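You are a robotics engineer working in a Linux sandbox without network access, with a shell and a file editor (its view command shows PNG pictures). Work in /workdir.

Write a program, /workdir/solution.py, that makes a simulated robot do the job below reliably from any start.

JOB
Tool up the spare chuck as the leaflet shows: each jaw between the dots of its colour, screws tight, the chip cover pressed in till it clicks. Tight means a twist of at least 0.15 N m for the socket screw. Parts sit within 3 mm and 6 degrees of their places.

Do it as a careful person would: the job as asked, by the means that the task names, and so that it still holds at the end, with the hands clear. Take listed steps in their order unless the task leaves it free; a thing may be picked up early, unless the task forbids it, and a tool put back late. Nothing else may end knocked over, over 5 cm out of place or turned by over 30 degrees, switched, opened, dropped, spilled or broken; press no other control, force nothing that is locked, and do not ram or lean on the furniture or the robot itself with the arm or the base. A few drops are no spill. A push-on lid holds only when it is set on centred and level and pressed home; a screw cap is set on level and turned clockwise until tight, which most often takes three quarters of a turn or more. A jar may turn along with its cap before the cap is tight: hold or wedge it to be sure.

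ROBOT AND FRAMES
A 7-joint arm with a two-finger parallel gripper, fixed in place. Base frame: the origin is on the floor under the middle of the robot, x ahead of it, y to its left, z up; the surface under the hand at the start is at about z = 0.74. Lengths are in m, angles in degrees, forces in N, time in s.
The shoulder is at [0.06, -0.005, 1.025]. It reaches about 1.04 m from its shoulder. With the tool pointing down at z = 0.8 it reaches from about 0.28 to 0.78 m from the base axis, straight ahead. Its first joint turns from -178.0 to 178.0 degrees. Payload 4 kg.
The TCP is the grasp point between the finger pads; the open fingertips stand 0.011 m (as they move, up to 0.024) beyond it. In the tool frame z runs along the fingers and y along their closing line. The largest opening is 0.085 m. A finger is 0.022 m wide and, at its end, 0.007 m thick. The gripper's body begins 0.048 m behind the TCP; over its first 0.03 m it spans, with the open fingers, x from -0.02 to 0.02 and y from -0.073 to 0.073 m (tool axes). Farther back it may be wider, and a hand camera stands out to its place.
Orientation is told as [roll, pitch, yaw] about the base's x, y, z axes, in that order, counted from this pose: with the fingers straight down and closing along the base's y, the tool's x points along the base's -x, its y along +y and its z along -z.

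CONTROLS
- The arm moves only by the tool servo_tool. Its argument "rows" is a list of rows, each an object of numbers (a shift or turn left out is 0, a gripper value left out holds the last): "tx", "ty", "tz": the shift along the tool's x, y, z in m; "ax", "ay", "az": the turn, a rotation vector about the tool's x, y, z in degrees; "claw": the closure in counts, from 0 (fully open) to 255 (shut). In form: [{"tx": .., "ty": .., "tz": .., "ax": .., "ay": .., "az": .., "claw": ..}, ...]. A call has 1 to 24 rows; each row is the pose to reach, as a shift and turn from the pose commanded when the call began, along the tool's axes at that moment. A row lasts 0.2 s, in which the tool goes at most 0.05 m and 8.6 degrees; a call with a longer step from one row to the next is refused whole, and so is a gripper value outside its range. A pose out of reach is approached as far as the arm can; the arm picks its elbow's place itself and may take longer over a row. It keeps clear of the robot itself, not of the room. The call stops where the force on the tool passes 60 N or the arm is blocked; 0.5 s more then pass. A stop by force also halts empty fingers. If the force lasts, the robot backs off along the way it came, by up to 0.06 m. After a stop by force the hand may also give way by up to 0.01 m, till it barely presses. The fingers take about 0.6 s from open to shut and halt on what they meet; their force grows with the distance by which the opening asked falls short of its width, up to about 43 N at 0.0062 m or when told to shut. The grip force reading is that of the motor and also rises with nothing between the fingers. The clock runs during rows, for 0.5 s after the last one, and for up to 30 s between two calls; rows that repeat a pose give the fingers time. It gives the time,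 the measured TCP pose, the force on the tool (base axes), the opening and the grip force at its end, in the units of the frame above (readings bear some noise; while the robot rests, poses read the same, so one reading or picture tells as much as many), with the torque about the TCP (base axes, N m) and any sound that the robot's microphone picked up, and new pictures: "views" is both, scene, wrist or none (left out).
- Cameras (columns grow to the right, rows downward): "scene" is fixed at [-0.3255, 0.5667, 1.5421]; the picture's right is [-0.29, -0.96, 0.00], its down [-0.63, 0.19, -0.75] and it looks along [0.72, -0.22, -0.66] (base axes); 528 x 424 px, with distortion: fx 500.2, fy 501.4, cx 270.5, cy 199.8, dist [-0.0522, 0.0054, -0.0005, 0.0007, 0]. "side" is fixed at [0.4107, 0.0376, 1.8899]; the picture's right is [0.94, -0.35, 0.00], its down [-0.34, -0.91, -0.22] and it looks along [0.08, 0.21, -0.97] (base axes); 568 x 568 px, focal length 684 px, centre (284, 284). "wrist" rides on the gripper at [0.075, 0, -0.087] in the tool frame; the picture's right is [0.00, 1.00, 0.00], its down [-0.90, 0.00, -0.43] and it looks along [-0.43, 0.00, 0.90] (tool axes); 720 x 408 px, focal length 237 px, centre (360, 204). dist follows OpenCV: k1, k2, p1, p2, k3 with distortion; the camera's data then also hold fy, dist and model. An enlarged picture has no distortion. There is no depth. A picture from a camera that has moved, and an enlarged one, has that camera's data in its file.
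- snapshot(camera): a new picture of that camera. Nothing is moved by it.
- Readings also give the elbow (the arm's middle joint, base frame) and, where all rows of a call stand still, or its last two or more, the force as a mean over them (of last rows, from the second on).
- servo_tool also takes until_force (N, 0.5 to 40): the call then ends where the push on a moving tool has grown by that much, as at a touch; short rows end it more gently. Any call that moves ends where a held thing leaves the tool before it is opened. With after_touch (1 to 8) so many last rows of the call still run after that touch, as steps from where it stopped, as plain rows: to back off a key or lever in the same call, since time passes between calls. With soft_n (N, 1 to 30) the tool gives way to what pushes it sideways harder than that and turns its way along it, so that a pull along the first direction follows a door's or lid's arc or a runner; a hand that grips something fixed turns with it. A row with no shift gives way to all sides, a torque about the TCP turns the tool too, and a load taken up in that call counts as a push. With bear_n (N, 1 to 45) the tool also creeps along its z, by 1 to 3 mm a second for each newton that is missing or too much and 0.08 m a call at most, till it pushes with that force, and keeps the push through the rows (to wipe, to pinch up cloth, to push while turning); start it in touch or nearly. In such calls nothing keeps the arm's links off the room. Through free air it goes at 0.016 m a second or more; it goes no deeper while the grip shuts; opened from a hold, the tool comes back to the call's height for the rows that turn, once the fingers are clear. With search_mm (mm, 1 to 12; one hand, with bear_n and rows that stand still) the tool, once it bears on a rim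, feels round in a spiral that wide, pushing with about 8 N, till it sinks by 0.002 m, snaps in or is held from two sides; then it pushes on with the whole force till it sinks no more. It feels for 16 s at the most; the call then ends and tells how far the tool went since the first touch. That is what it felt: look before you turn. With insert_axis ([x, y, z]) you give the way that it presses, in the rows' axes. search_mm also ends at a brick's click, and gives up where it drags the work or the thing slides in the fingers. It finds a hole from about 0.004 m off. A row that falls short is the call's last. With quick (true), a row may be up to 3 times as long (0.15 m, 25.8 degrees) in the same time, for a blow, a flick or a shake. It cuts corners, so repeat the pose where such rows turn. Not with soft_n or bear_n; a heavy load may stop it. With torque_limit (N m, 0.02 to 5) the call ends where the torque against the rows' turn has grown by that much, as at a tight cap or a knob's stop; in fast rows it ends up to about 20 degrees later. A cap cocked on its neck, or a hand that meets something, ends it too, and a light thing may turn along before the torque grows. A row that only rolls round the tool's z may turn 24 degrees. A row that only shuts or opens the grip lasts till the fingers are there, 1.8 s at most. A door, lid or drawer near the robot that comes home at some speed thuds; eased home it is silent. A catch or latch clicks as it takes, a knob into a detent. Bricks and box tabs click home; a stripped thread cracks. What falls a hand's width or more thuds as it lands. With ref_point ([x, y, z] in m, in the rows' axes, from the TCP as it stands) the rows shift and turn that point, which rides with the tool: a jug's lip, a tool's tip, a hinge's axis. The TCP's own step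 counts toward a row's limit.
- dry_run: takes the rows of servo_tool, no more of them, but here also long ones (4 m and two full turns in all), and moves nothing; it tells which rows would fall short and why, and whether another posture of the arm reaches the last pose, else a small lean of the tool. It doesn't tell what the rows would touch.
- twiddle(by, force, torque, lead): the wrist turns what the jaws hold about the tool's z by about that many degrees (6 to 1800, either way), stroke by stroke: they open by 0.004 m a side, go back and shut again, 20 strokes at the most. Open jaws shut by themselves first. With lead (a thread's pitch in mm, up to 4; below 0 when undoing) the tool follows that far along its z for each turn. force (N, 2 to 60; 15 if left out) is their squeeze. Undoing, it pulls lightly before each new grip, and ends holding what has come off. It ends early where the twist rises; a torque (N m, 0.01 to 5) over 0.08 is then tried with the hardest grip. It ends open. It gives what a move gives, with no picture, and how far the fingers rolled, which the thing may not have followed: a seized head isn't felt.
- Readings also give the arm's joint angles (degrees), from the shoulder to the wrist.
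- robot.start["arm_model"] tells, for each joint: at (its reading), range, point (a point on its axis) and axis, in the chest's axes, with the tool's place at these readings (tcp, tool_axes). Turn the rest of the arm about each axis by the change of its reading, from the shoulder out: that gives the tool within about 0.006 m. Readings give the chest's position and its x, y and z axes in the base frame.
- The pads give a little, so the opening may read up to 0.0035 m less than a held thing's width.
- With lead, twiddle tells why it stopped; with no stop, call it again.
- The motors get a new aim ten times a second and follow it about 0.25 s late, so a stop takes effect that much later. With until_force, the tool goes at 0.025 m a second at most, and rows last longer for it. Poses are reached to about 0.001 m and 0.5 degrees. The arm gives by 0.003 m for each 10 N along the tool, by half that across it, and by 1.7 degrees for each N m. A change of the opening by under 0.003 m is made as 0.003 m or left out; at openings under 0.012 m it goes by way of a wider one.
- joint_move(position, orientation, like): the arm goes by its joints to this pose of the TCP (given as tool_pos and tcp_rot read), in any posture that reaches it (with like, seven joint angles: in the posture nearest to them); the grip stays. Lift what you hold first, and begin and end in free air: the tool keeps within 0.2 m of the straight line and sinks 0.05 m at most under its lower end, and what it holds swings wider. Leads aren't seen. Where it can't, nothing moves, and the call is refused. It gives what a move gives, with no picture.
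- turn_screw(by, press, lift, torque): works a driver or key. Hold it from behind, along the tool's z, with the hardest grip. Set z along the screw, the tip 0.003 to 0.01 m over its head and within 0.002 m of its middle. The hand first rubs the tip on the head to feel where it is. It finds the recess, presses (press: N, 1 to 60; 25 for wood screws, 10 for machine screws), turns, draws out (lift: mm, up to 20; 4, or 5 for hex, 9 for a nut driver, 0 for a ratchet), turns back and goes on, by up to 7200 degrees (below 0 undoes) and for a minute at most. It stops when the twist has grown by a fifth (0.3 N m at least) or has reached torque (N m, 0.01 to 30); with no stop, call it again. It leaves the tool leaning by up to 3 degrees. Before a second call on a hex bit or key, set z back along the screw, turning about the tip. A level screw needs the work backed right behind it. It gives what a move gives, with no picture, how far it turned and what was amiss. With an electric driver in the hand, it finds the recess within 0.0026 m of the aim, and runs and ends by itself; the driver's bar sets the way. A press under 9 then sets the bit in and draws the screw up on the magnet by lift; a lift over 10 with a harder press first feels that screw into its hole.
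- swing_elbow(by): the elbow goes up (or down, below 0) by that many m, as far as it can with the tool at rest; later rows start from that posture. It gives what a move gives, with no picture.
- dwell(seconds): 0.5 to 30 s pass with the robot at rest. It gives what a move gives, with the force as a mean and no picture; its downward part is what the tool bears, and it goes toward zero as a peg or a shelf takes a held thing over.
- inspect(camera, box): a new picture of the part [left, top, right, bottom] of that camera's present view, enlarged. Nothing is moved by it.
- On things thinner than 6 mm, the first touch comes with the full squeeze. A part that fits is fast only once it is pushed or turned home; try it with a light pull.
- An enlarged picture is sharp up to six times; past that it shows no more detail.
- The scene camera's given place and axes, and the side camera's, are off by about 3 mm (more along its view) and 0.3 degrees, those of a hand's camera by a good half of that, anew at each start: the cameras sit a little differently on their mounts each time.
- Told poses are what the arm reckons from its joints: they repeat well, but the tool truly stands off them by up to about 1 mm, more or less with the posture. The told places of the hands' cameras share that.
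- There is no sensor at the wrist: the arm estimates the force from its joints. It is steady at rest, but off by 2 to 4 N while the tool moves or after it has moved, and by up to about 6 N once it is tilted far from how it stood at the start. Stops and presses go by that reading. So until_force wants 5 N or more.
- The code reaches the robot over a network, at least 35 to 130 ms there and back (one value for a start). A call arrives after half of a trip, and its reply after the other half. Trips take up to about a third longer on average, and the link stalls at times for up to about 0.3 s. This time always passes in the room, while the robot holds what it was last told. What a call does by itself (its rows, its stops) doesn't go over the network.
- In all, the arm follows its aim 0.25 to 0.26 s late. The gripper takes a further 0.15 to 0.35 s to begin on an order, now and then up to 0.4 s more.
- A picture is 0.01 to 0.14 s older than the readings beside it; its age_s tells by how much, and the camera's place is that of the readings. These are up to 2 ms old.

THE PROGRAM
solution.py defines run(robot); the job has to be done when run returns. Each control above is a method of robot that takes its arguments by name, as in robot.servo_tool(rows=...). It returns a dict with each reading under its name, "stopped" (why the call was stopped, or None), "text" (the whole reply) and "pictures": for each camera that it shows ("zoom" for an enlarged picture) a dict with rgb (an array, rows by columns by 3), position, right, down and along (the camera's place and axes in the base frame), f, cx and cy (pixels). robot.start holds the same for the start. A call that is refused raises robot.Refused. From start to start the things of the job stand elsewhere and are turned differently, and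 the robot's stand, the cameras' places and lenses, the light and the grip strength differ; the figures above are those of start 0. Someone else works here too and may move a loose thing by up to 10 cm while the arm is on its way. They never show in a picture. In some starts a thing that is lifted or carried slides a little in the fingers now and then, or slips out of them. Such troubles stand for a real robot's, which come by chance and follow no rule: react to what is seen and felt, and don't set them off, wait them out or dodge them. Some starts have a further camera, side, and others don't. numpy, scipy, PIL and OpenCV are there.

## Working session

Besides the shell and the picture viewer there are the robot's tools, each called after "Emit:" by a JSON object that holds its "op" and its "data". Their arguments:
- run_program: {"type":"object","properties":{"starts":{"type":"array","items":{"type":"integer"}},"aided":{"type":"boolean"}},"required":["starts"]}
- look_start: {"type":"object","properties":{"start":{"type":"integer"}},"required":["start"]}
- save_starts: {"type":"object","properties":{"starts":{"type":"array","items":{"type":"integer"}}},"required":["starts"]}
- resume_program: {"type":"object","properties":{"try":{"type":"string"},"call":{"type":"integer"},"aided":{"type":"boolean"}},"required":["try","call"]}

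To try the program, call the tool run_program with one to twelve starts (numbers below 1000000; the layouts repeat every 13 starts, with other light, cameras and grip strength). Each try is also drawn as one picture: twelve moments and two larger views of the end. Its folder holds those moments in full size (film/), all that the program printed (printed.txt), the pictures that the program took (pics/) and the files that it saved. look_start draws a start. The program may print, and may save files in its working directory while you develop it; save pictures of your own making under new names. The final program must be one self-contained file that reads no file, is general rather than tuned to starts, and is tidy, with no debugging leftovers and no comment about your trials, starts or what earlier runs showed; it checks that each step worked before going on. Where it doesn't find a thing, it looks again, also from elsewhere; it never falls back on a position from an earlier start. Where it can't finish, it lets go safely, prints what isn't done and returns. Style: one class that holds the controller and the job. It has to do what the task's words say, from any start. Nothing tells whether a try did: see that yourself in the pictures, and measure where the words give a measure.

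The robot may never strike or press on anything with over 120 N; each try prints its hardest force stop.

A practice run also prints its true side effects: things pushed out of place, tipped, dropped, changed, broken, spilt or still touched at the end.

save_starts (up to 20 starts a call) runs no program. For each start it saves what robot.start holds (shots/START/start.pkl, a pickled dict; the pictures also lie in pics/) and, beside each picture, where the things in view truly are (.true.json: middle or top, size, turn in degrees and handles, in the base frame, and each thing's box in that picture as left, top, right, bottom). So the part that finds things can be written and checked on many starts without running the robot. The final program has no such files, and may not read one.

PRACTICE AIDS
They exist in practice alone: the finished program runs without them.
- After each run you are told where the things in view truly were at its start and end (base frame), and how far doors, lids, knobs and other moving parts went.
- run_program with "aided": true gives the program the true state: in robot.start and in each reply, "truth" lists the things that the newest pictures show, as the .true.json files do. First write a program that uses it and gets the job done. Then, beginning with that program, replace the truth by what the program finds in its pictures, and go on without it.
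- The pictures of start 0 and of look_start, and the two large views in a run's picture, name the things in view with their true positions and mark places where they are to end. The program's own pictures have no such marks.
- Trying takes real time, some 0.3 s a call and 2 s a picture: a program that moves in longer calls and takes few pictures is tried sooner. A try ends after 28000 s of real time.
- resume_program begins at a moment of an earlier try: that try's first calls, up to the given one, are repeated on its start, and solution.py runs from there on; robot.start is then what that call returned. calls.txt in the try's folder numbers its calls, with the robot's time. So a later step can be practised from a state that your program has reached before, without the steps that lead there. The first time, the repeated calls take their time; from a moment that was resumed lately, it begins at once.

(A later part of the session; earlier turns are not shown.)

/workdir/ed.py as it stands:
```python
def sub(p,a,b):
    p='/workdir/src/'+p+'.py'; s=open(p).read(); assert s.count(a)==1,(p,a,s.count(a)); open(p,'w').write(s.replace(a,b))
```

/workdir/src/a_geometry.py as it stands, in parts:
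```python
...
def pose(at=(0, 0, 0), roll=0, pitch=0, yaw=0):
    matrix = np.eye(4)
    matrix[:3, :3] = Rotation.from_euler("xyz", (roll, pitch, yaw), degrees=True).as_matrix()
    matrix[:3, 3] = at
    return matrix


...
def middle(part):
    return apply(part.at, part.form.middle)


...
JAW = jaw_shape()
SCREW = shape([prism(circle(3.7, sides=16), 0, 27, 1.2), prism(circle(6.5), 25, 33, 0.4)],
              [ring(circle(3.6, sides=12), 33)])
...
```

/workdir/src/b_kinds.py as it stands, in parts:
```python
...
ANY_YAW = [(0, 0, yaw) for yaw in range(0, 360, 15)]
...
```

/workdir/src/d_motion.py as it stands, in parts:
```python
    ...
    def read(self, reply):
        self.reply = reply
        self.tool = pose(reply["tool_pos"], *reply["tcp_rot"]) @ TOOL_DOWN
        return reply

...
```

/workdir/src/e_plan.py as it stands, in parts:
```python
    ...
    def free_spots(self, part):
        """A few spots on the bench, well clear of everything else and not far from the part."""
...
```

```bash
cd /workdir && cat src/z_dev.py build.py; cat t15.py; cat off.py
```

```text
# ================================================================ development layer
import sys, pickle, time, traceback, os
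np.set_printoptions(precision=4, suppress=True, linewidth=200)
DEV = __DEV__
FORMS = {id(v): k for k, v in list(globals().items()) if isinstance(v, Record) and hasattr(v, "planes")}


class Spy:
    def __init__(self, robot):
        self.inner, self.start, self.Refused, self.n, self.t = robot, robot.start, robot.Refused, DEV.get("call", 0), 0.0
        self.truth = robot.start.get("truth", [])
        self.log = open("trace.txt", "w", buffering=1)
        self.peak = 0

    def __getattr__(self, name):
        def call(**kw):
            self.n += 1
            try:
                r = getattr(self.inner, name)(**kw)
            except self.Refused as e:
                print(self.n, name, "REFUSED", e, file=self.log)
                raise
            self.t = r.get("time", self.t)
            if r.get("truth"):
                self.truth = r["truth"]
            short = {k: (len(v) if k == "rows" else v) for k, v in kw.items() if k not in ("insert_axis", "like")}
            extra = [l for l in r.get("text", "").split("\n") if not l.startswith(("time", "tool_pos", "tcp_rot", "wrist_force", "ft_torque", "opening", "grip_force", "joint", "elbow", "chest", "truth"))]
            print(self.n, name, short, "t", r.get("time"), np.round(r.get("tool_pos", []), 4), np.round(r.get("tcp_rot", []), 1), "F", r.get("wrist_force"), "Tz", r.get("ft_torque", [0, 0, 0])[2], "op", r.get("opening"), "g", r.get("grip_force"), "STOP " + str(r["stopped"]) if r.get("stopped") else "", " ".join(extra)[:200] if name != "inspect" else "", "q", np.round(r.get("joint angles", [])).astype(int), file=self.log)
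            return r
        return call


def short(a):
    if isinstance(a, np.ndarray):
        if a.shape == (4, 4):
            return "<%s %s>" % (np.round(a[:3, 3], 4), np.round(Rotation.from_matrix(a[:3, :3]).as_euler("xyz", degrees=True), 1))
        return str(np.round(a, 4))
    if isinstance(a, Record):
        if hasattr(a, "planes"):
            return FORMS.get(id(a), "?")
        if hasattr(a, "name"):
            return a.name
        if hasattr(a, "kind"):
            return "%s@%s/l%d/s%.2f" % (a.kind, np.round(middle(a), 4), lean(a.at), getattr(a, "score", 0))
        if hasattr(a, "tool") and hasattr(a, "part"):
            return "plan(%s cost %.0f tilt %.0f open %.3f tool %s)" % (short(a.part), a.cost, lean(a.tool), a.opening, short(a.tool))
        return "view"
    if isinstance(a, (list, tuple)):
        return "[" + ", ".join(short(x) for x in a) + "]"
    return "%.3f" % a if isinstance(a, (float, np.floating)) else str(a)


class Dev(ChuckSetter):
    depth = 0

    def say(self, *a):
        print("%4d %6.1f %s" % (self.robot.n, self.robot.t, "  " * self.depth), *a)

    def picture(self, box):
        reply = self.robot.inspect(camera="wrist", box=[int(side) for side in box])
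        pic = reply["pictures"]["zoom"]
        view = self.develop(pic, self.tool, self.reply["opening"])
        view.rgb, view.n = pic["rgb"], self.robot.n
        small = {k: v for k, v in pic.items() if k != "rgb"}
        small["png"] = cv2.imencode(".png", pic["rgb"])[1]
        with open("views.pkl", "ab") as f:
            pickle.dump(dict(n=view.n, pic=small, tool=self.tool, opening=self.reply["opening"], mount=self.mount, truth=self.robot.truth,
                             who=[fr.name for fr in traceback.extract_stack() if fr.name != "outer"][-6:-1], state=self.state()), f)
        return view

    def draw(self, view, things, tag, blockers=()):
        im = view.rgb[..., ::-1].copy()
        for form, at in things:
            for u, w in self.project(view, self.outline(view, form, at, blockers)[0]):
                cv2.circle(im, (int(u * 16), int(w * 16)), 14, (0, 255, 0), -1, cv2.LINE_AA, 4)
        os.makedirs("ov", exist_ok=True)
        cv2.imwrite("ov/%04d_%s.jpg" % (view.n, tag), im)

    def fit(self, views, form, guess, slack, axes=None, blockers=(), calibrate=False):
        at, share = super().fit(views, form, guess, slack, axes, blockers, calibrate)
        who = sys._getframe(1).f_code.co_name
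        if who not in ("confirm", "<listcomp>", "<genexpr>", "best_fit", "spot_chuck"):
            ax = pose(apply(guess, form.middle)) if axes is None else axes
            move = inv(ax) @ at @ inv(guess) @ ax
            self.say("fit", who, FORMS.get(id(form)), "share %.2f" % share, "mm", np.round(move[:3, 3] * 1000, 2), "deg", np.round(turn_of(move), 2))
            self.draw(views[0], [(form, at)], who + "_" + FORMS.get(id(form), ""), blockers)
        return at, share

    def detect(self, view):
        parts = super().detect(view)
        self.draw(view, [(p.form, p.at) for p in parts], "detect")
        return parts

    def state(self):
        def pack(p):
            return None if p is None else dict(vars(p), form=FORMS.get(id(p.form), p.form))
        d = {k: v for k, v in vars(self).items() if k not in ("robot", "reply", "tool", "depth", "bare_views")}
        d["bare"] = [v.n for v in self.bare_views]
        for k in ("steps", "loose"):
            d[k] = [pack(p) for p in d[k]]
        d["held"] = pack(d["held"])
        d["fixtures"] = [(FORMS[id(f)], at) for f, at in d["fixtures"]]
        return d

    def restore(self, d):
        def unpack(p):
            return None if p is None else Record(**{"rough": False, **p, "form": globals()[p["form"]] if isinstance(p["form"], str) else p["form"]})
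        d = dict(d)
        d.pop("bare")
        for k in ("steps", "loose"):
            d[k] = [unpack(p) for p in d[k]]
        d["held"] = unpack(d["held"])
        d["fixtures"] = [(globals()[f], at) for f, at in d["fixtures"]]
        vars(self).update(d)
        for e in pickle.loads(DEV["bare"]) if DEV.get("bare") else []:
            self.bare_views.append(self.develop(dict(e["pic"], rgb=cv2.imdecode(e["pic"]["png"], 1)), e["tool"], e["opening"]))
            self.bare_views[-1].n = e["n"]

    def do(self, step):
        with open("states.pkl", "ab") as f:
            pickle.dump((self.robot.n, step.name, self.state()), f)
        return super().do(step)

    def colour_share(self, *a):
        share = super().colour_share(*a)
        self.say("colour %.2f" % share)
        return share

    if DEV.get("drops"):
        def insert(self, place):
            step = next(s for s in self.steps if not s.done)
            index = [s is step for s in self.steps].index(True)
            rng = np.random.default_rng([index, int(self.wood[2] * 1e4)])
            if self.on_chuck(place) and not hasattr(step, "dropped") and index in eval(DEV["drops"]):
                step.dropped = True
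                part = self.held
                low = 0.028 + (0.03 if index > 4 else 0)
                at = shifted(place, self.chuck[:3, 3] + 0.075 * np.sqrt(rng.uniform(0.1, 1)) * along(rng.uniform(0, 360)) + low * UP - place[:3, 3])
                self.go(at @ inv(part.hold))
                self.set_fingers(part.width + 0.012)
                self.miss(part, self.tool[:3, 3])
                self.held = None
                raise RuntimeError("dev drop")
            return super().insert(place)

    if DEV.get("notight"):
        def tighten(self, screw, *a):
            pass


def traced(name):
    inner = getattr(Dev, name)

    def outer(self, *a, **k):
        self.say(">", name, *[short(x) for x in a if not callable(x)][:3])
        self.depth += 1
        t0 = time.process_time()
        try:
            r = inner(self, *a, **k)
        except Exception as e:
            self.depth -= 1
            self.say("! FAIL", name, repr(e))
            raise
        self.depth -= 1
        if r is not None:
            self.say("<", name, short(r)[:900], "cpu %.1f" % (time.process_time() - t0))
        return r
    setattr(Dev, name, outer)


for _n in __TRACED__:
    if hasattr(Dev, _n):
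        traced(_n)


def run(robot):
    real = sys.stdout
    sys.stdout = open("out.txt", "w", buffering=1)
    try:
        job = Dev(Spy(robot))
        if DEV.get("state"):
            job.restore(pickle.loads(DEV["state"]))
        exec(DEV.get("code", "job.work()"), dict(globals(), job=job))
        print("END", job.robot.n, job.robot.t)
    except BaseException:
        traceback.print_exc(file=sys.stdout)
    sys.stdout = real
    lines = open("out.txt").read().split("\n")
    print("\n".join(l[:150] for l in lines if l and not l[:4].strip().isdigit())[-700:])
"""build.py final | dev [notight] [code=...] [state=runs/X:call]"""
import sys,pickle
def records(path):
    with open(path,'rb') as f:
        while True:
            try: yield pickle.load(f)
            except EOFError: return
if __name__=='__main__':
    src=''.join(open(f'/workdir/src/{f}.py').read() for f in 'a_geometry b_kinds c_vision d_motion e_plan f_hands g_job'.split())
    if sys.argv[1]=='dev':
        D={}
        for a in sys.argv[2:]:
            k,_,v=a.partition('='); D[k]=v or True
        if 'codefile' in D: D['code']=open(D.pop('codefile')).read()
        if 'state' in D:
            run,call=D['state'].split(':'); D['call']=int(call)
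            st=[s for n,name,s in records(run+'/states.pkl') if n<=int(call)][-1]; D['state']=pickle.dumps(st)
            if 'bare' in D:
                import cv2
                B=[e for e in records((run if D['bare'] is True else D['bare'])+'/views.pkl') if e['n'] in st['bare']]
                D['bare']=pickle.dumps([dict(n=e['n'],tool=e['tool'],opening=e['opening'],pic=dict(e['pic'],png=cv2.imencode('.jpg',cv2.imdecode(e['pic']['png'],1),[1,96])[1])) for e in B])
        T='survey review choose grip insert press_home let_go sits do tighten recover set_down search audit strays rescue twist shows'.split()
        src+=open('/workdir/src/z_dev.py').read().replace('__DEV__',repr(D)).replace('__TRACED__',repr(T))
    compile(src,'s','exec'); open('/workdir/solution.py','w').write(src); print(len(src.split('\n')),'lines')
# stray scenes: truth against the lump found offline
from off import *
import glob
def scenes(pat):
    for d in sorted(glob.glob('runs/'+pat)):
        try: V=list(records(d+'/views.pkl'))
        except: continue
        byn={e['n']:e for e in V}; seen=set(); k=0
        while k<len(V):
            if 'search' in V[k]['who'] and 'circle_chuck' in V[k]['who'] and k+6<=len(V):
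                E=V[k:k+6]; k+=6; st=E[-1]['state']; step=next(x for x in st['steps'] if not x['done']); kind=step['kind']
                c=st['chuck'][:3,3]; T={}
                for e in E:
                    for t in e['truth']:
                        if kind.split()[-1] in t['name'] and 'hex' not in t['name'] and norm((np.array(t['centre'])-c)[:2])<.125 and not any(x['placed'] and norm((apply(x['at'],globals()[x['form']].middle)-t['centre'])[:2])<.004 for x in st['steps']): T[tuple(t['centre'])]=t
                key=(kind,tuple(sorted(tuple(np.round(np.array(p)/.004)) for p in T)))
                if key in seen or not T: continue
                seen.add(key); st=dict(st); bare=st.pop('bare'); s=restore(st); s.bare_views=[vw(s,byn[n]) for n in bare]
                yield d,E[0]['n'],s,kind,[vw(s,e) for e in E],list(T.values())
            else: k+=1
if __name__=='__main__':
  for d,n,s,kind,views,T in scenes(sys.argv[1]):
    t0=time.time(); L=s.strays(kind,views); dt=time.time()-t0
    out='%s %d %s truth %s'%(d[-3:],n,kind,[(np.round((np.array(t['centre'])-s.chuck[:3,3])*1e3).astype(int).tolist(),t.get('tilt')) for t in T])
    for p in L:
        s.loose=[q for q in s.loose if not q.rough]+[p]; s.tool=views[-1].tool; s.reply=dict(s.reply); s.reply['joint angles']=s.joints(s.tool)[0][0]; s.failed=[]; t0=time.time(); pl=s.rescue(p); dt=time.time()-t0
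        out+=' l%d '%lean(p.at)+(pl and 'c%d w%d t%d'%(pl.cost,pl.width*1e3,lean(pl.tool)) or 'NOPLAN')
        out+=' found %s'%np.round((apply(s.dbg[0],KINDS[kind].form.middle)-s.chuck[:3,3])*1e3).astype(int)
    print(out,np.round(s.dbg[1],1),'%.1fs'%dt,flush=True)
    ims=[]
    for v,b in zip(views,s.bare_views):
        im=overlay(s,v,[(KINDS[kind].form,s.dbg[0])]); m=s.newcomers(v,b); im2=im.copy(); im2[m>0]=im2[m>0]*.8+np.array([0,0,50]); ims.append(im2[:,110:-110])
    cv2.imwrite('pics/st_%s_%d.jpg'%(d[-3:],n),np.vstack([np.hstack(ims[:3]),np.hstack(ims[3:])]))
import pickle,sys,time,numpy as np,cv2
from mont import mont
np.set_printoptions(precision=3,suppress=True,linewidth=200)
def load(files='a_geometry b_kinds c_vision d_motion e_plan f_hands g_job'):
    g={}; exec(compile(''.join(open(f'/workdir/src/{f}.py').read() for f in files.split()),'prog','exec'),g); return g
globals().update(load())
def blank():
    s=ChuckSetter.__new__(ChuckSetter); s.mount=CAMERA_MOUNT; s.wood=np.array([.28,-.38,4.75]); s.bench=BENCH; s.chuck=None; s.fixtures=[]; s.steps=[]; s.loose=[]; s.shoulder=np.array([.06,0,1.025]); return s
def viewof(s,e,opening=.085):
    T=np.eye(4); T[:3,:3]=e['R']; T[:3,3]=e['p']; v=s.develop(e['pic'],T,opening); v.rgb=e['pic']['rgb']; return v
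def overlay(s,v,things,blockers=(),k=1):
    im=cv2.resize(v.rgb[...,::-1],None,fx=k,fy=k,interpolation=cv2.INTER_CUBIC).copy()
    for f,at in things:
        for u,w in (s.project(v,s.outline(v,f,at,blockers)[0])+.5)*k-.5: cv2.circle(im,(int(u*16),int(w*16)),12,(0,255,0),-1,cv2.LINE_AA,4)
    return im
NAME={'jaw key':'jaw key','top jaw':'jaw','stop post':'stop post','socket screw':'screw','chip cover':'chip cover'}
from build import records
S0=pickle.load(open('/workdir/shots/0/start.pkl','rb'))
class R0: start=S0
def replay(run,call=10**9):
    """A controller in the state of the last step begun at or before the call, and the run's pictures by call number."""
    import glob
    run=glob.glob(f'/workdir/runs/{run}')[0]
    return restore([x for n,_,x in records(run+'/states.pkl') if n<=call][-1]),{e['n']:e for e in records(run+'/views.pkl')}
def restore(d):
    s=ChuckSetter(R0); d=dict(d)
    un=lambda p: None if p is None else Record(**{'rough':False,**p,'form':globals()[p['form']] if isinstance(p['form'],str) else p['form']})
    for k in ('steps','loose'): d[k]=[un(p) for p in d[k]]
    d['held']=un(d['held']); d['fixtures']=[(globals()[f],at) for f,at in d['fixtures']]; vars(s).update(d)
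    return s
def vw(s,e):
    pic=dict(e['pic'],rgb=cv2.imdecode(e['pic']['png'],1)); v=s.develop(pic,e['tool'],e['opening']); v.rgb=pic['rgb']; return v
PAL=dict(red=(0,0,255),orange=(0,128,255),blue=(255,0,0),yellow=(0,255,255),dark=(60,0,60),grey=(200,200,200),wood=(40,80,120),paper=(255,255,255))
def masks(v):
    im=np.zeros_like(v.rgb); im[:]=(0,90,0)
    for c in ('wood','paper','grey','dark','red','orange','blue','yellow'): im[v.colours[c]]=PAL[c]
    return im
def show(ps): return [(p.kind,middle(p).round(4).tolist(),round(lean(p.at)),round(p.match,2),round(p.share,2)) for p in ps]
```

```bash
cd /workdir && cat > /tmp/e.py <<'EOF'
from ed import sub
sub('b_kinds', '''# A kind of part: its shape and colour; the turns (roll, pitch) in which it can rest, the usual one first;
# the turns that leave it the same; its seat at a station of the chuck; how far it slides in and how much of
# that it may drop (mm); and its grips. A grip is the axis pinched (None: any across z), the width, two corners
# of the face that the pads meet, and how far the fingertips may pass the nearest point of that face (mm).''',
'''# A kind of part: its shape and colour; the turns (roll, pitch) in which it can rest, the usual one first, and
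# how many of them are steady; the turns that leave it the same; its seat at a station of the chuck; how far it
# slides in and how much of that it may drop (mm); and its grips. A grip is the axis pinched (None: any across z),
# the width, two corners of the face that the pads meet, and how far the fingertips may pass its nearest point (mm).''')
sub('b_kinds', '''    form=JAW, rests=((0, 0), (90, 0), (-90, 0), (0, 90), (180, 0), (180, 31)), same=[(0, 0, 0)],
    seat=pose((0.066, 0, 0.01)), stroke=9, drop=0,''', '''    form=JAW, rests=((0, 0), (90, 0), (-90, 0), (0, 90), (180, 0), (180, 31), (0, -90)), steady=6,
    same=[(0, 0, 0)], seat=pose((0.066, 0, 0.01)), stroke=9, drop=0,''')
sub('b_kinds', '''rests=((0, 0), (180, 0), (0, 125)), same=ANY_YAW,
        seat=pose((0, 0, -0.008))''', '''rests=((0, 0), (180, 0), (0, 125)), steady=3,
        same=ANY_YAW, seat=pose((0, 0, -0.008))''')
sub('b_kinds', '''rests=((0, 0), (90, 0), (0, 90)), same=list(product((0, 180), (0,), (0, 180))),
        seat=''', '''rests=((0, 0), (90, 0), (0, 90)), steady=3,
        same=list(product((0, 180), (0,), (0, 180))), seat=''')
sub('b_kinds', '''rests=((0, 83), (180, 0), (0, 0)), same=ANY_YAW,
        seat=''', '''rests=((0, 83), (180, 0), (0, 0)), steady=1,
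        same=ANY_YAW, seat=''')
sub('b_kinds', '''rests=((0, 0), (0, 90), (180, 0)), same=ANY_YAW,
        seat=''', '''rests=((0, 0), (0, 90), (180, 0)), steady=3,
        same=ANY_YAW, seat=''')
sub('e_plan', '''        rests = traits.rests[:1] if part.form is SCREW else traits.rests  # a screw does not stand safely
''', '')
sub('e_plan', '''in product(rests, tips, self.free_spots(part))''', '''in product(traits.rests[:traits.steady], tips, self.free_spots(part))''')
sub('f_hands', '''        self.loose.append(part)
        if part.rough or''', '''        self.loose.append(part)
        self.failed = [tool for tool in self.failed if norm(tool[:3, 3] - middle(part)) > 0.04]
        if part.rough or''')
EOF
python3 /tmp/e.py 2>&1 || PYTHONPATH=/workdir python3 /tmp/e.py; cat t16.py; cat t12.py; ls runs | tail -30
```

```text
from off import *
V={e['n']:e for e in records('runs/032_start505/views.pkl')}
ims=[]
for n in (397,435):
    e=V[n]; st=dict(e['state']); st.pop('bare'); s=restore(st); v=vw(s,e)
    conf=s.confirm
    def c(view,part,b):
        r=conf(view,part,b); print(n,part.kind,np.round(part.at[2,:3],2),'match %.2f share %.2f'%(part.match,getattr(part,'share',-1)),r); return r
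    s.confirm=c; pl=s.placings
    def q(*a):
        r=pl(*a); print(a[-1],[round(x.match,2) for x in r],end='; '); return r
    s.placings=q
    print(show(s.detect(v)),[ (a,round(s.patch_width(v,a,p),3)) for a,p,b in s.blobs(v.colours['red'])]); ims+=[v.rgb[:,160:560,::-1],masks(v)[:,160:560]]
cv2.imwrite('pics/x.jpg',cv2.resize(np.hstack(ims),None,fx=.7,fy=.7))
# planner coverage: every kind in every rest, at random places
from off import *
import glob
rng=np.random.default_rng(int(sys.argv[1])); only=sys.argv[3:] 
runs=sorted(glob.glob('runs/028*'))[:11]
def chain(s,p,step):
    out=[]
    for hop in range(4):
        t0=time.time(); pl=s.best_plan([p],step.at); dt=time.time()-t0
        if not pl:
            t0=time.time(); pl=s.rescue(p)
            return out+['NOPLAN(%.0fs)'%dt,'rescue %s %.0fs'%(pl and 'c%d w%d t%d'%(pl.cost,pl.width*1e3,lean(pl.tool)),time.time()-t0)]
        hold=inv(pl.tool)@p.at; goal=pl.place@inv(hold); drop=s.release_room(p,pl.place,hold,pl.width)[1]
        out.append('c%d w%d t%d/%d d%d%s'%(pl.cost,pl.width*1e3,lean(pl.tool),lean(goal),drop*1e3,' %.0fs'%dt if dt>8 else ''))
        if s.on_chuck(pl.place): return out
        p.at=pl.place
        if not s.is_seat(pl.place):
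            for a,b in s.layings(p,(0,35,-35)):
                if abs(a[2,:3]@pl.place[2,:3])>.9999 and a[2,:3]@pl.place[2,:3]>0 or (KINDS[p.kind].same is ANY_YAW and abs(a[2,2]-pl.place[2,2])<1e-4):
                    if KINDS[p.kind].same is ANY_YAW and abs(a[2,2]-b[2,2])>.01:
                        out[-1]+=' tip'; p.at=pose(np.r_[middle(p)[:2],s.bench],yaw=heading(pl.place[:3,2]))@resting(p.form,0,np.degrees(np.arccos(b[2,2].clip(-1,1))))
                    break
    return out+['LOOP']
for kind,traits in KINDS.items():
    if kind in('blue jaw','yellow jaw') or (only and kind.split()[-1] not in only): continue
    for rest in traits.rests:
        for k in range(int(sys.argv[2])):
            while True:
                d=runs[rng.integers(len(runs))]
                S=[x for n,name,x in records(d+'/states.pkl') if [q for q in x['steps'] if q['name']==name][0]['kind']==kind]
                if S: break
            s=restore(S[rng.integers(len(S))]); step=next(x for x in s.steps if not x.done)
            s.loose=[q for q in s.loose if q.kind!=kind]; s.failed=[]
            while True:
                r=rng.uniform(.112,.14) if k%2 else rng.uniform(.14,.3); xy=s.chuck[:3,3]+r*along(rng.uniform(0,360)); xy[2]=s.bench
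                at=pose(xy,yaw=rng.uniform(0,360))@resting(traits.form,*rest)
                if .4<norm(xy[:2]-s.shoulder[:2])<.8 and min(distance(f,apply(inv(a),apply(at,traits.form.points))).min() for f,a in s.obstacles())>.001: break
            p=Record(kind=kind,form=traits.form,at=at,score=1.5,rough=False); s.loose.append(p)
            s.tool=pose(xy+.2*UP)@TOOL_DOWN; s.reply=dict(s.reply); s.reply['joint angles']=s.joints(s.tool)[0][0]
            print(kind,rest,d[-3:],'r %.3f R %.2f'%(r,norm(xy[:2]-s.shoulder[:2])),chain(s,p,step),flush=True)
026_start309
026_start310
026_start311
027_start305
028_start400
028_start401
028_start402
028_start403
028_start404
028_start405
028_start406
028_start407
028_start408
028_start409
028_start410
028_start411
029_start500
029_start501
029_start502
029_start503
029_start504
029_start505
029_start506
029_start507
032_start500
032_start501
032_start502
032_start503
032_start505
032_start506
```

```bash
cd /workdir && grep -n "steady" src/*.py | cut -c1-170; python3 t16.py; cat > t17.py <<'EOF'
import re
src=open('t12.py').read().replace("for rest in traits.rests:","for rest in traits.rests[-1:]:")
exec(src)
EOF
timeout 500 python3 t17.py 1 6 jaw
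```

```text
src/b_kinds.py:3:# how many of them are steady; the turns that leave it the same; its seat at a station of the chuck; how far it
src/b_kinds.py:8:    form=JAW, rests=((0, 0), (90, 0), (-90, 0), (0, 90), (180, 0), (180, 31), (0, -90)), steady=6,
src/b_kinds.py:15:        form=COVER, colour="dark", rests=((0, 0), (180, 0), (0, 125)), steady=3,
src/b_kinds.py:19:        form=KEY, colour="grey", rests=((0, 0), (90, 0), (0, 90)), steady=3,
src/b_kinds.py:27:        form=SCREW, colour="dark", rests=((0, 83), (180, 0), (0, 0)), steady=1,
src/b_kinds.py:32:        form=POST, colour="yellow", rests=((0, 0), (0, 90), (180, 0)), steady=3,
src/e_plan.py:155:                 for (roll, pitch), tip, spot in product(traits.rests[:traits.steady], tips, self.free_spots(part))
(0, 0) [0.72, 0.58]; (90, 0) [0.63, 0.59]; (-90, 0) [0.6, 0.57]; (0, 90) [0.77, 0.7]; (180, 0) [0.66, 0.63]; (180, 31) [0.63, 0.63]; (0, -90) [0.89, 0.73]; 397 red jaw [1. 0. 0.] match 0.89 share 0.36 True
397 red jaw [-1.  0.  0.] match 0.77 share 0.13 False
(0, 0) [0.11, 0.11]; (90, 0) [0.17, 0.12]; (-90, 0) [0.18, 0.11]; (0, 90) [0.16, 0.15]; (180, 0) [0.14, 0.14]; (180, 31) [0.15, 0.15]; (0, -90) [0.12, 0.12]; (0, 0) [0.2]; (0, 90) [0.24, 0.23]; (180, 0) [0.22]; (0, 0) [0.34]; (180, 0) [0.32]; (0, 125) [0.37, 0.35]; (0, 83) [0.4, 0.39]; (180, 0) [0.27]; (0, 0) [0.25]; (0, 0) [0.41, 0.4]; (90, 0) [0.4, 0.37]; (0, 90) [0.43, 0.4]; [('red jaw', [0.1413, 0.5009, 0.7669], 90, 0.89, np.float64(0.36))] [(np.int32(17203), np.float64(0.038))]
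(0, 0) [0.73, 0.58]; (90, 0) [0.61, 0.59]; (-90, 0) [0.62, 0.58]; (0, 90) [0.77, 0.7]; (180, 0) [0.66, 0.64]; (180, 31) [0.64, 0.64]; (0, -90) [0.9, 0.71]; 435 red jaw [1. 0. 0.] match 0.90 share 0.43 True
435 red jaw [-1.  0.  0.] match 0.77 share 0.13 False
(0, 0) [0.2, 0.18]; (90, 0) [0.2, 0.19]; (-90, 0) [0.21, 0.19]; (0, 90) [0.19, 0.18]; (180, 0) [0.19, 0.19]; (180, 31) [0.2, 0.19]; (0, -90) [0.19, 0.18]; (0, 0) [0.25]; (0, 90) [0.38, 0.37]; (180, 0) [0.25]; [('red jaw', [0.1674, 0.5968, 0.7669], 90, 0.9, np.float64(0.43))] [(np.int32(17340), np.float64(0.037))]
red jaw (0, -90) 405 r 0.190 R 0.54 ['c110 w30 t31/57 d0', 'c11 w30 t0/0 d0']
red jaw (0, -90) 405 r 0.123 R 0.43 ['c88 w30 t31/57 d0', 'c11 w30 t0/0 d0']
red jaw (0, -90) 409 r 0.204 R 0.51 ['c93 w30 t42/47 d0', 'c6 w30 t0/0 d0']
red jaw (0, -90) 400 r 0.120 R 0.51 ['c103 w30 t32/57 d0', 'c12 w30 t0/0 d0']
red jaw (0, -90) 408 r 0.294 R 0.47 ['c92 w18 t62/27 d0', 'c116 w24 t31/57 d0']
red jaw (0, -90) 410 r 0.129 R 0.71 ['c85 w30 t6/48 d0', 'c29 w30 t31/2 d0']
```

```bash
cd /workdir && python3 build.py dev notight 'drops=[0,3,6,9,10,12]'
```

```text
1767 lines
```

Emit:
{"op": "run_program", "data": {"starts": [700,701,702,703,704,705,706,707], "aided": true}}

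```text
start 700: the program ran to its end; ended at 2151 s after 963 calls; force stops 0; side effects: none; picture: runs/033_start700/film.png
truly, at the start (base frame, m): jaw key middle [0.424, 0.304, 0.748], turned 61.0 degrees; top jaw middle [0.419, 0.423, 0.758], turned 62.0 degrees; stop post middle [0.543, 0.476, 0.765], turned 150.0 degrees; jaw key middle [0.594, 0.453, 0.748], turned -68.0 degrees; top jaw middle [0.369, 0.496, 0.758], turned -146.0 degrees; stop post middle [0.557, 0.459, 0.748], turned 170.0 degrees; jaw key middle [0.33, 0.291, 0.748], turned 51.0 degrees; top jaw middle [0.26, 0.49, 0.758], turned 70.0 degrees; stop post middle [0.404, 0.235, 0.765], turned -172.0 degrees; socket screw middle [0.46, 0.14, 0.745], turned 127.0 degrees; socket screw middle [0.621, 0.082, 0.762], turned -46.0 degrees; socket screw middle [0.657, 0.045, 0.762], turned -46.0 degrees; chip cover middle [0.519, 0.562, 0.755], turned -53.0 degrees; chuck parts holder middle [0.643, 0.103, 0.75], turned -46.0 degrees
truly, at the end (base frame, m): jaw key middle [0.499, 0.336, 0.821], turned -15.0 degrees; top jaw middle [0.575, 0.363, 0.838], turned 45.0 degrees; stop post middle [0.543, 0.476, 0.765], turned 150.0 degrees; jaw key middle [0.543, 0.285, 0.827], turned -69.0 degrees; top jaw middle [0.498, 0.358, 0.829], turned -93.0 degrees; stop post middle [0.557, 0.459, 0.748], turned 170.0 degrees; jaw key middle [0.566, 0.353, 0.821], turned 45.0 degrees; top jaw middle [0.334, 0.395, 0.758], turned -6.0 degrees; stop post middle [0.404, 0.235, 0.765], turned -172.0 degrees; socket screw middle [0.46, 0.14, 0.745], turned 127.0 degrees; socket screw middle [0.621, 0.082, 0.762], turned -46.0 degrees; socket screw middle [0.657, 0.045, 0.762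], turned -46.0 degrees; chip cover middle [0.537, 0.325, 0.818], turned -71.0 degrees; t-handle hex key middle [0.736, 0.252, 0.803], turned -66.0 degrees; hex key holder middle [0.736, 0.252, 0.76], turned -66.0 degrees; leaflet middle [0.779, 0.511, 0.873], turned -46.0 degrees
und it
jaw key (yellow): it cannot be taken as it lies
jaw key (yellow): the fingers do not get round it
chip cover: the fingers do not get round it
chip cover: the fingers do not get round it
chip cover: the fingers do not get round it
jaw key (yellow): the fingers do not get round it
jaw key (yellow): the fingers do not get round it
jaw key (yellow): the fingers do not get round it
jaw key (blue): the fingers do not get round it
jaw key (yellow): the fingers do not get round it
jaw key (yellow): the fingers do not get round it
Not done: jaw key (yellow), jaw key (blue), jaw (yellow), jaw (blue), screw (red), screw (yellow), screw (blue), stop post (yellow), stop post (red), 
END 963 2151.1

start 701: the program did not end by itself; ended at 143 s after 74 calls; force stops 0; side effects: none; picture: runs/033_start701/film.png
truly, at the start (base frame, m): jaw key middle [0.287, 0.375, 0.748], turned -135.0 degrees; top jaw middle [0.396, 0.212, 0.758], turned 74.0 degrees; stop post middle [0.501, -0.022, 0.765], turned 61.0 degrees; jaw key middle [0.509, 0.035, 0.748], turned -75.0 degrees; top jaw middle [0.56, 0.351, 0.758], turned 77.0 degrees; stop post middle [0.729, 0.038, 0.765], turned 61.0 degrees; jaw key middle [0.26, 0.229, 0.748], turned -89.0 degrees; top jaw middle [0.351, 0.296, 0.758], turned -95.0 degrees; stop post middle [0.863, -0.164, 0.765], turned 42.0 degrees; socket screw middle [0.75, 0.083, 0.745], turned 43.0 degrees; socket screw middle [0.697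, -0.099, 0.762], turned -46.0 degrees; socket screw middle [0.733, -0.136, 0.762], turned -46.0 degrees; chip cover middle [0.526, 0.274, 0.755], turned -48.0 degrees; chuck parts holder middle [0.719, -0.078, 0.75], turned -46.0 degrees
truly, at the end (base frame, m): jaw key middle [0.287, 0.375, 0.748], turned -135.0 degrees; top jaw middle [0.396, 0.212, 0.758], turned 74.0 degrees; stop post middle [0.501, -0.022, 0.765], turned 61.0 degrees; jaw key middle [0.509, 0.035, 0.748], turned -75.0 degrees; top jaw middle [0.56, 0.351, 0.758], turned 77.0 degrees; stop post middle [0.729, 0.038, 0.765], turned 61.0 degrees; jaw key middle [0.26, 0.229, 0.748], turned -89.0 degrees; top jaw middle [0.351, 0.296, 0.758], turned -95.0 degrees; stop post middle [0.863, -0.164, 0.765], turned 42.0 degrees; socket screw middle [0.75, 0.083, 0.745], turned 43.0 degrees; socket screw middle [0.697, -0.099, 0.762], turned -46.0 degrees; socket screw middle [0.733, -0.136, 0.762], turned -46.0 degrees; chip cover middle [0.568, 0.19, 0.835], turned -49.0 degrees; t-handle hex key middle [0.864, 0.04, 0.803], turned -34.0 degrees; hex key holder middle [0.864, 0.04, 0.76], turned -34.0 degrees; leaflet middle [0.795, 0.435, 0.873], turned -48.0 degrees

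start 702: the program did not end by itself; ended at 132 s after 71 calls; force stops 0; side effects: none; picture: runs/033_start702/film.png
truly, at the start (base frame, m): jaw key middle [0.259, 0.334, 0.748], turned 35.0 degrees; top jaw middle [0.32, 0.439, 0.758], turned 67.0 degrees; stop post middle [0.772, 0.071, 0.765], turned -73.0 degrees; jaw key middle [0.532, 0.49, 0.748], turned 172.0 degrees; top jaw middle [0.337, 0.628, 0.758], turned 34.0 degrees; stop post middle [0.51, 0.042, 0.765], turned 150.0 degrees; jaw key middle [0.319, 0.309, 0.748], turned 139.0 degrees; top jaw middle [0.288, 0.73, 0.758], turned 172.0 degrees; stop post middle [0.622, -0.013, 0.765], turned -53.0 degrees; socket screw middle [0.395, 0.216, 0.745], turned 88.0 degrees; socket screw middle [0.484, 0.232, 0.745], turned -83.0 degrees; socket screw middle [0.626, 0.057, 0.762], turned -45.0 degrees; chip cover middle [0.443, 0.562, 0.755], turned -66.0 degrees; chuck parts holder middle [0.611, 0.115, 0.75], turned -45.0 degrees; t-handle hex key middle [0.698, 0.268, 0.803], turned -26.0 degrees
truly, at the end (base frame, m): jaw key middle [0.259, 0.334, 0.748], turned 35.0 degrees; top jaw middle [0.32, 0.439, 0.758], turned 67.0 degrees; stop post middle [0.772, 0.071, 0.765], turned -73.0 degrees; jaw key middle [0.532, 0.49, 0.748], turned 172.0 degrees; top jaw middle [0.337, 0.628, 0.758], turned 34.0 degrees; stop post middle [0.51, 0.042, 0.765], turned 150.0 degrees; jaw key middle [0.319, 0.309, 0.748], turned 139.0 degrees; top jaw middle [0.288, 0.73, 0.758], turned 172.0 degrees; stop post middle [0.622, -0.013, 0.765], turned -53.0 degrees; socket screw middle [0.395, 0.216, 0.745], turned 88.0 degrees; socket screw middle [0.484, 0.232, 0.745],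 turned -83.0 degrees; socket screw middle [0.626, 0.057, 0.762], turned -45.0 degrees; chip cover middle [0.435, 0.392, 0.835], turned -86.0 degrees; t-handle hex key middle [0.698, 0.268, 0.803], turned -26.0 degrees; hex key holder middle [0.698, 0.268, 0.76], turned -26.0 degrees; leaflet middle [0.631, 0.598, 0.873], turned -42.0 degrees

start 703: the program did not end by itself; ended at 120 s after 72 calls; force stops 0; side effects: none; picture: runs/033_start703/film.png
truly, at the start (base frame, m): jaw key middle [0.322, -0.184, 0.748], turned 43.0 degrees; top jaw middle [0.525, -0.038, 0.758], turned -11.0 degrees; stop post middle [0.603, -0.196, 0.765], turned -23.0 degrees; jaw key middle [0.534, 0.192, 0.748], turned -49.0 degrees; top jaw middle [0.441, -0.055, 0.758], turned -13.0 degrees; stop post middle [0.336, -0.51, 0.765], turned -102.0 degrees; jaw key middle [0.724, -0.001, 0.748], turned -108.0 degrees; top jaw middle [0.587, 0.063, 0.758], turned 83.0 degrees; stop post middle [0.311, -0.303, 0.765], turned -164.0 degrees; socket screw middle [0.464, -0.384, 0.745], turned 74.0 degrees; socket screw middle [0.414, -0.527, 0.762], turned -94.0 degrees; socket screw middle [0.41, -0.579, 0.762], turned -94.0 degrees; chip cover middle [0.607, -0.116, 0.755], turned -99.0 degrees
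truly, at the end (base frame, m): jaw key middle [0.322, -0.184, 0.748], turned 43.0 degrees; top jaw middle [0.525, -0.038, 0.758], turned -11.0 degrees; stop post middle [0.603, -0.196, 0.765], turned -23.0 degrees; jaw key middle [0.534, 0.192, 0.748], turned -49.0 degrees; top jaw middle [0.441, -0.055, 0.758], turned -13.0 degrees; stop post middle [0.336, -0.51, 0.765], turned -102.0 degrees; jaw key middle [0.724, -0.001, 0.748], turned -108.0 degrees; top jaw middle [0.587, 0.063, 0.758], turned 83.0 degrees; stop post middle [0.311, -0.303, 0.765], turned -164.0 degrees; socket screw middle [0.464, -0.384, 0.745], turned 74.0 degrees; socket screw middle [0.414, -0.527, 0.762], turned -94.0 degrees; socket screw middle [0.41, -0.579, 0.762], turned -94.0 degrees; chip cover middle [0.438, -0.237, 0.825], turned -113.0 degrees; t-handle hex key middle [0.598, -0.421, 0.803], turned -82.0 degrees; hex key holder middle [0.598, -0.421, 0.76], turned -82.0 degrees; leaflet middle [0.81, -0.343, 0.873], turned -78.0 degrees

start 704: the program did not end by itself; ended at 122 s after 71 calls; force stops 0; side effects: none; picture: runs/033_start704/film.png
truly, at the start (base frame, m): jaw key middle [0.405, 0.533, 0.748], turned 53.0 degrees; top jaw middle [0.211, 0.401, 0.758], turned 6.0 degrees; stop post middle [0.468, 0.422, 0.765], turned -68.0 degrees; jaw key middle [0.047, 0.63, 0.748], turned 41.0 degrees; top jaw middle [0.244, 0.568, 0.758], turned 64.0 degrees; stop post middle [0.261, 0.281, 0.765], turned 114.0 degrees; jaw key middle [0.388, 0.599, 0.748], turned -91.0 degrees; top jaw middle [0.171, 0.678, 0.758], turned -56.0 degrees; stop post middle [0.613, 0.18, 0.765], turned 59.0 degrees; socket screw middle [0.365, 0.265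, 0.745], turned 126.0 degrees; socket screw middle [0.449, 0.127, 0.762], turned -46.0 degrees; socket screw middle [0.485, 0.09, 0.762], turned -46.0 degrees; chip cover middle [0.302, 0.656, 0.755], turned -39.0 degrees; t-handle hex key middle [0.555, 0.384, 0.803], turned -51.0 degrees; hex key holder middle [0.555, 0.384, 0.76], turned -51.0 degrees
truly, at the end (base frame, m): jaw key middle [0.405, 0.533, 0.748], turned 53.0 degrees; top jaw middle [0.211, 0.401, 0.758], turned 6.0 degrees; stop post middle [0.468, 0.422, 0.765], turned -68.0 degrees; jaw key middle [0.047, 0.63, 0.748], turned 41.0 degrees; top jaw middle [0.244, 0.568, 0.758], turned 64.0 degrees; stop post middle [0.261, 0.281, 0.765], turned 114.0 degrees; jaw key middle [0.388, 0.599, 0.748], turned -91.0 degrees; top jaw middle [0.171, 0.678, 0.758], turned -56.0 degrees; stop post middle [0.613, 0.18, 0.765], turned 59.0 degrees; socket screw middle [0.365, 0.265, 0.745], turned 126.0 degrees; socket screw middle [0.449, 0.127, 0.762], turned -46.0 degrees; socket screw middle [0.485, 0.09, 0.762], turned -46.0 degrees; chip cover middle [0.304, 0.45, 0.835], turned -53.0 degrees; t-handle hex key middle [0.555, 0.384, 0.803], turned -51.0 degrees; hex key holder middle [0.555, 0.384, 0.76], turned -51.0 degrees; leaflet middle [0.561, 0.652, 0.873], turned -45.0 degrees

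start 705: the program ran to its end; ended at 1379 s after 664 calls; force stops 0; side effects: none; picture: runs/033_start705/film.png
truly, at the start (base frame, m): jaw key middle [0.506, 0.49, 0.748], turned 124.0 degrees; top jaw middle [0.282, 0.429, 0.758], turned 65.0 degrees; stop post middle [0.687, -0.012, 0.765], turned 11.0 degrees; jaw key middle [0.334, 0.458, 0.748], turned 116.0 degrees; top jaw middle [0.27, 0.502, 0.758], turned 39.0 degrees; stop post middle [0.578, 0.046, 0.765], turned -7.0 degrees; jaw key middle [0.323, 0.307, 0.748], turned -28.0 degrees; top jaw middle [0.199, 0.543, 0.758], turned -102.0 degrees; stop post middle [0.595, -0.033, 0.765], turned 122.0 degrees; socket screw middle [0.449, 0.189, 0.745], turned 82.0 degrees; socket screw middle [0.607, 0.112, 0.762], turned -51.0 degrees; socket screw middle [0.64, 0.071, 0.762], turned -51.0 degrees; chip cover middle [0.436, 0.528, 0.755], turned -46.0 degrees; chuck parts holder middle [0.63, 0.131, 0.75], turned -51.0 degrees; t-handle hex key middle [0.73, 0.323, 0.803], turned -43.0 degrees
truly, at the end (base frame, m): jaw key middle [0.463, 0.371, 0.821], turned -15.0 degrees; top jaw middle [0.539, 0.398, 0.838], turned 46.0 degrees; stop post middle [0.687, -0.012, 0.765], turned 11.0 degrees; jaw key middle [0.53, 0.389, 0.821], turned 46.0 degrees; top jaw middle [0.656, 0.343, 0.772], turned 149.0 degrees; stop post middle [0.578, 0.046, 0.765], turned -7.0 degrees; jaw key middle [0.512, 0.322, 0.821], turned -75.0 degrees; top jaw middle [0.516, 0.309, 0.838], turned -75.0 degrees; stop post middle [0.595, -0.033, 0.765], turned 122.0 degrees; socket screw middle [0.449, 0.189, 0.745], turned 82.0 degrees; socket screw middle [0.607, 0.112, 0.762], turned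 -51.0 degrees; socket screw middle [0.64, 0.071, 0.762], turned -51.0 degrees; chip cover middle [0.502, 0.361, 0.817], turned -58.0 degrees
solution.py:1203: UserWarning: Gimbal lock detected. Setting third angle to zero since it is not possible to uniquely determine all angles.
  return self.grip(plan)
solution.py:1367: UserWarning: Gimbal lock detected. Setting third angle to zero since it is not possible to uniquely determine all angles.
  self.set_down(place)
chip cover: dev drop
chip cover: it could not be brought into a handy position
jaw key (blue): dev drop
jaw (blue): dev drop
jaw (blue): it was not found
jaw (blue): it was not found
jaw (blue): it was not found
Not done: jaw (blue), screw (red), screw (yellow), screw (blue), stop post (yellow), stop post (red), stop post (blue)
END 664 1378.7

start 706: the program did not end by itself; ended at 140 s after 75 calls; force stops 0; side effects: none; picture: runs/033_start706/film.png
truly, at the start (base frame, m): jaw key middle [0.333, 0.072, 0.748], turned -44.0 degrees; top jaw middle [0.456, -0.055, 0.758], turned -34.0 degrees; stop post middle [0.347, -0.147, 0.765], turned 144.0 degrees; jaw key middle [0.396, -0.046, 0.748], turned 6.0 degrees; top jaw middle [0.426, 0.032, 0.758], turned -1.0 degrees; stop post middle [0.351, -0.462, 0.765], turned 127.0 degrees; jaw key middle [0.561, 0.141, 0.748], turned 160.0 degrees; top jaw middle [0.616, 0.143, 0.758], turned 26.0 degrees; stop post middle [0.431, -0.566, 0.765], turned 37.0 degrees; socket screw middle [0.423, -0.35, 0.762], turned -92.0 degrees; socket screw middle [0.421, -0.402, 0.762], turned -92.0 degrees; socket screw middle [0.419, -0.454, 0.762], turned -92.0 degrees; chip cover middle [0.586, 0.029, 0.755], turned -43.0 degrees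; chuck parts holder middle [0.451, -0.403, 0.75], turned -92.0 degrees; t-handle hex key middle [0.606, -0.356, 0.803], turned -76.0 degrees; hex key holder middle [0.606, -0.356, 0.76], turned -76.0 degrees
truly, at the end (base frame, m): jaw key middle [0.333, 0.072, 0.748], turned -44.0 degrees; top jaw middle [0.456, -0.055, 0.758], turned -34.0 degrees; stop post middle [0.347, -0.147, 0.765], turned 144.0 degrees; jaw key middle [0.396, -0.046, 0.748], turned 6.0 degrees; top jaw middle [0.426, 0.032, 0.758], turned -1.0 degrees; stop post middle [0.351, -0.462, 0.765], turned 127.0 degrees; jaw key middle [0.561, 0.141, 0.748], turned 160.0 degrees; top jaw middle [0.616, 0.143, 0.758], turned 26.0 degrees; stop post middle [0.431, -0.566, 0.765], turned 37.0 degrees; socket screw middle [0.423, -0.35, 0.762], turned -92.0 degrees; socket screw middle [0.421, -0.402, 0.762], turned -92.0 degrees; socket screw middle [0.419, -0.454, 0.762], turned -92.0 degrees; chip cover middle [0.458, -0.209, 0.825], turned -79.0 degrees; t-handle hex key middle [0.606, -0.356, 0.803], turned -76.0 degrees; hex key holder middle [0.606, -0.356, 0.76], turned -76.0 degrees; chuck parts holder middle [0.451, -0.403, 0.75], turned -92.0 degrees

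start 707: the program ran to its end; ended at 932 s after 553 calls; force stops 0; side effects: blue top jaw on the floor; picture: runs/033_start707/film.png
truly, at the start (base frame, m): jaw key middle [0.567, 0.568, 0.748], turned 2.0 degrees; top jaw middle [0.498, 0.47, 0.758], turned 47.0 degrees; stop post middle [0.491, 0.4, 0.765], turned -156.0 degrees; jaw key middle [0.576, 0.442, 0.748], turned 63.0 degrees; top jaw middle [0.358, 0.294, 0.758], turned -102.0 degrees; stop post middle [0.684, 0.334, 0.765], turned -52.0 degrees; jaw key middle [0.329, 0.369, 0.748], turned 137.0 degrees; top jaw middle [0.374, 0.623, 0.758], turned 83.0 degrees; stop post middle [0.7, 0.256, 0.765], turned -131.0 degrees; socket screw middle [0.59, 0.083, 0.745], turned 153.0 degrees; socket screw middle [0.696, 0.023, 0.762], turned -56.0 degrees; socket screw middle [0.725, -0.02, 0.762], turned -56.0 degrees; chip cover middle [0.39, 0.419, 0.755], turned 179.0 degrees
truly, at the end (base frame, m): jaw key middle [0.534, 0.3, 0.821], turned -15.0 degrees; top jaw middle [0.61, 0.327, 0.838], turned 45.0 degrees; stop post middle [0.491, 0.4, 0.765], turned -156.0 degrees; jaw key middle [0.601, 0.318, 0.821], turned 45.0 degrees; top jaw middle [0.111, 0.283, 0.015], turned 119.0 degrees; stop post middle [0.684, 0.334, 0.765], turned -52.0 degrees; jaw key middle [0.583, 0.251, 0.821], turned 105.0 degrees; top jaw middle [0.587, 0.239, 0.838], turned -75.0 degrees; stop post middle [0.7, 0.256, 0.765], turned -131.0 degrees; socket screw middle [0.59, 0.083, 0.745], turned 153.0 degrees; socket screw middle [0.696, 0.023, 0.762], turned -56.0 degrees; socket screw middle [0.725, -0.02, 0.762], turned -56.0 degrees; chip cover middle [0.573, 0.29, 0.817],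 turned 165.0 degrees
chip cover: it slipped out of the fingers
jaw key (red): it slipped out of the fingers
jaw key (red): it slipped out of the fingers
jaw key (blue): dev drop
jaw (blue): dev drop
jaw (blue): it was not found
jaw (blue): it was not found
jaw (blue): it was not found
Not done: jaw (blue), screw (red), screw (yellow), screw (blue), stop post (yellow), stop post (red), stop post (blue)
END 553 932.4
```

```bash
cd /workdir; for k in 701 702 703; do echo == $k; tail -8 runs/033_start$k/out.txt | cut -c1-220; cat runs/033_start$k/printed.txt | tail -5; tail -2 runs/033_start$k/calls.txt; ls runs/033_start$k; done
```

```text
== 701
  58  105.9  > do chip cover
  58  105.9    > choose chip cover
  58  105.9      > search chip cover [0.5681 0.1885 0.8777]
  74  143.2        > strays chip cover [view, view, view, view, view, view]
  74  143.2        < strays [chip cover@[0.5687 0.1892 0.8355]/l0/s0.53] cpu 6.5
  74  143.2        > review [view, view, view, view, view, view]
  74  143.2        < review [stop post@[0.7296 0.038  0.7655]/l0/s1.63, red jaw@[0.3958 0.2113 0.758 ]/l0/s1.58, jaw key@[0.5102 0.0354 0.748 ]/l0/s1.54, blue jaw@[0.5598 0.3512 0.758 ]/l0/s1.51, screw@[0.7514 0.0829 0.7
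  74  143.2      > rescue chip cover@[0.5687 0.1892 0.8355]/l0/s0.53
73 143.2 s servo_tool
74 143.3 s inspect
calls.txt
film
film.png
out.txt
ov
pics
printed.txt
solution.py
states.pkl
trace.txt
views.pkl
== 702
  56   99.3  > do chip cover
  56   99.3    > choose chip cover
  56   99.3      > search chip cover [0.4363 0.3917 0.878 ]
  71  126.0        > strays chip cover [view, view, view, view, view, view]
  71  126.0        < strays [chip cover@[0.4356 0.3911 0.8354]/l0/s0.62] cpu 7.2
  71  126.0        > review [view, view, view, view, view, view]
  71  126.0        < review [red jaw@[0.3214 0.4392 0.758 ]/l0/s1.61, screw@[0.3963 0.2159 0.7456]/l83/s1.60, jaw key@[0.3193 0.3078 0.748 ]/l0/s1.60, blue jaw@[0.3377 0.629  0.758 ]/l0/s1.59, jaw key@[0.2593 0.3326 0.74
  71  126.0      > rescue chip cover@[0.4356 0.3911 0.8354]/l0/s0.62
70 126.0 s servo_tool
71 132.3 s inspect
calls.txt
film
film.png
out.txt
ov
pics
printed.txt
solution.py
states.pkl
trace.txt
views.pkl
== 703
  57   93.5  > do chip cover
  57   93.5    > choose chip cover
  57   93.5      > search chip cover [ 0.4385 -0.2369  0.878 ]
  72  120.2        > strays chip cover [view, view, view, view, view, view]
  72  120.2        < strays [chip cover@[ 0.4386 -0.2367  0.8259]/l1/s0.63] cpu 18.8
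  72  120.2        > review [view, view, view, view, view, view]
  72  120.2        < review [blue jaw@[ 0.4408 -0.0544  0.758 ]/l0/s1.67, jaw key@[ 0.3217 -0.1844  0.748 ]/l0/s1.64, screw@[ 0.4644 -0.3842  0.7456]/l83/s1.62, red jaw@[ 0.5255 -0.0382  0.758 ]/l0/s1.57, stop post@[ 0.3
  72  120.2      > rescue chip cover@[ 0.4386 -0.2367  0.8259]/l1/s0.63
71 120.2 s servo_tool
72 120.2 s inspect
calls.txt
film
film.png
out.txt
ov
pics
printed.txt
solution.py
states.pkl
trace.txt
views.pkl
```

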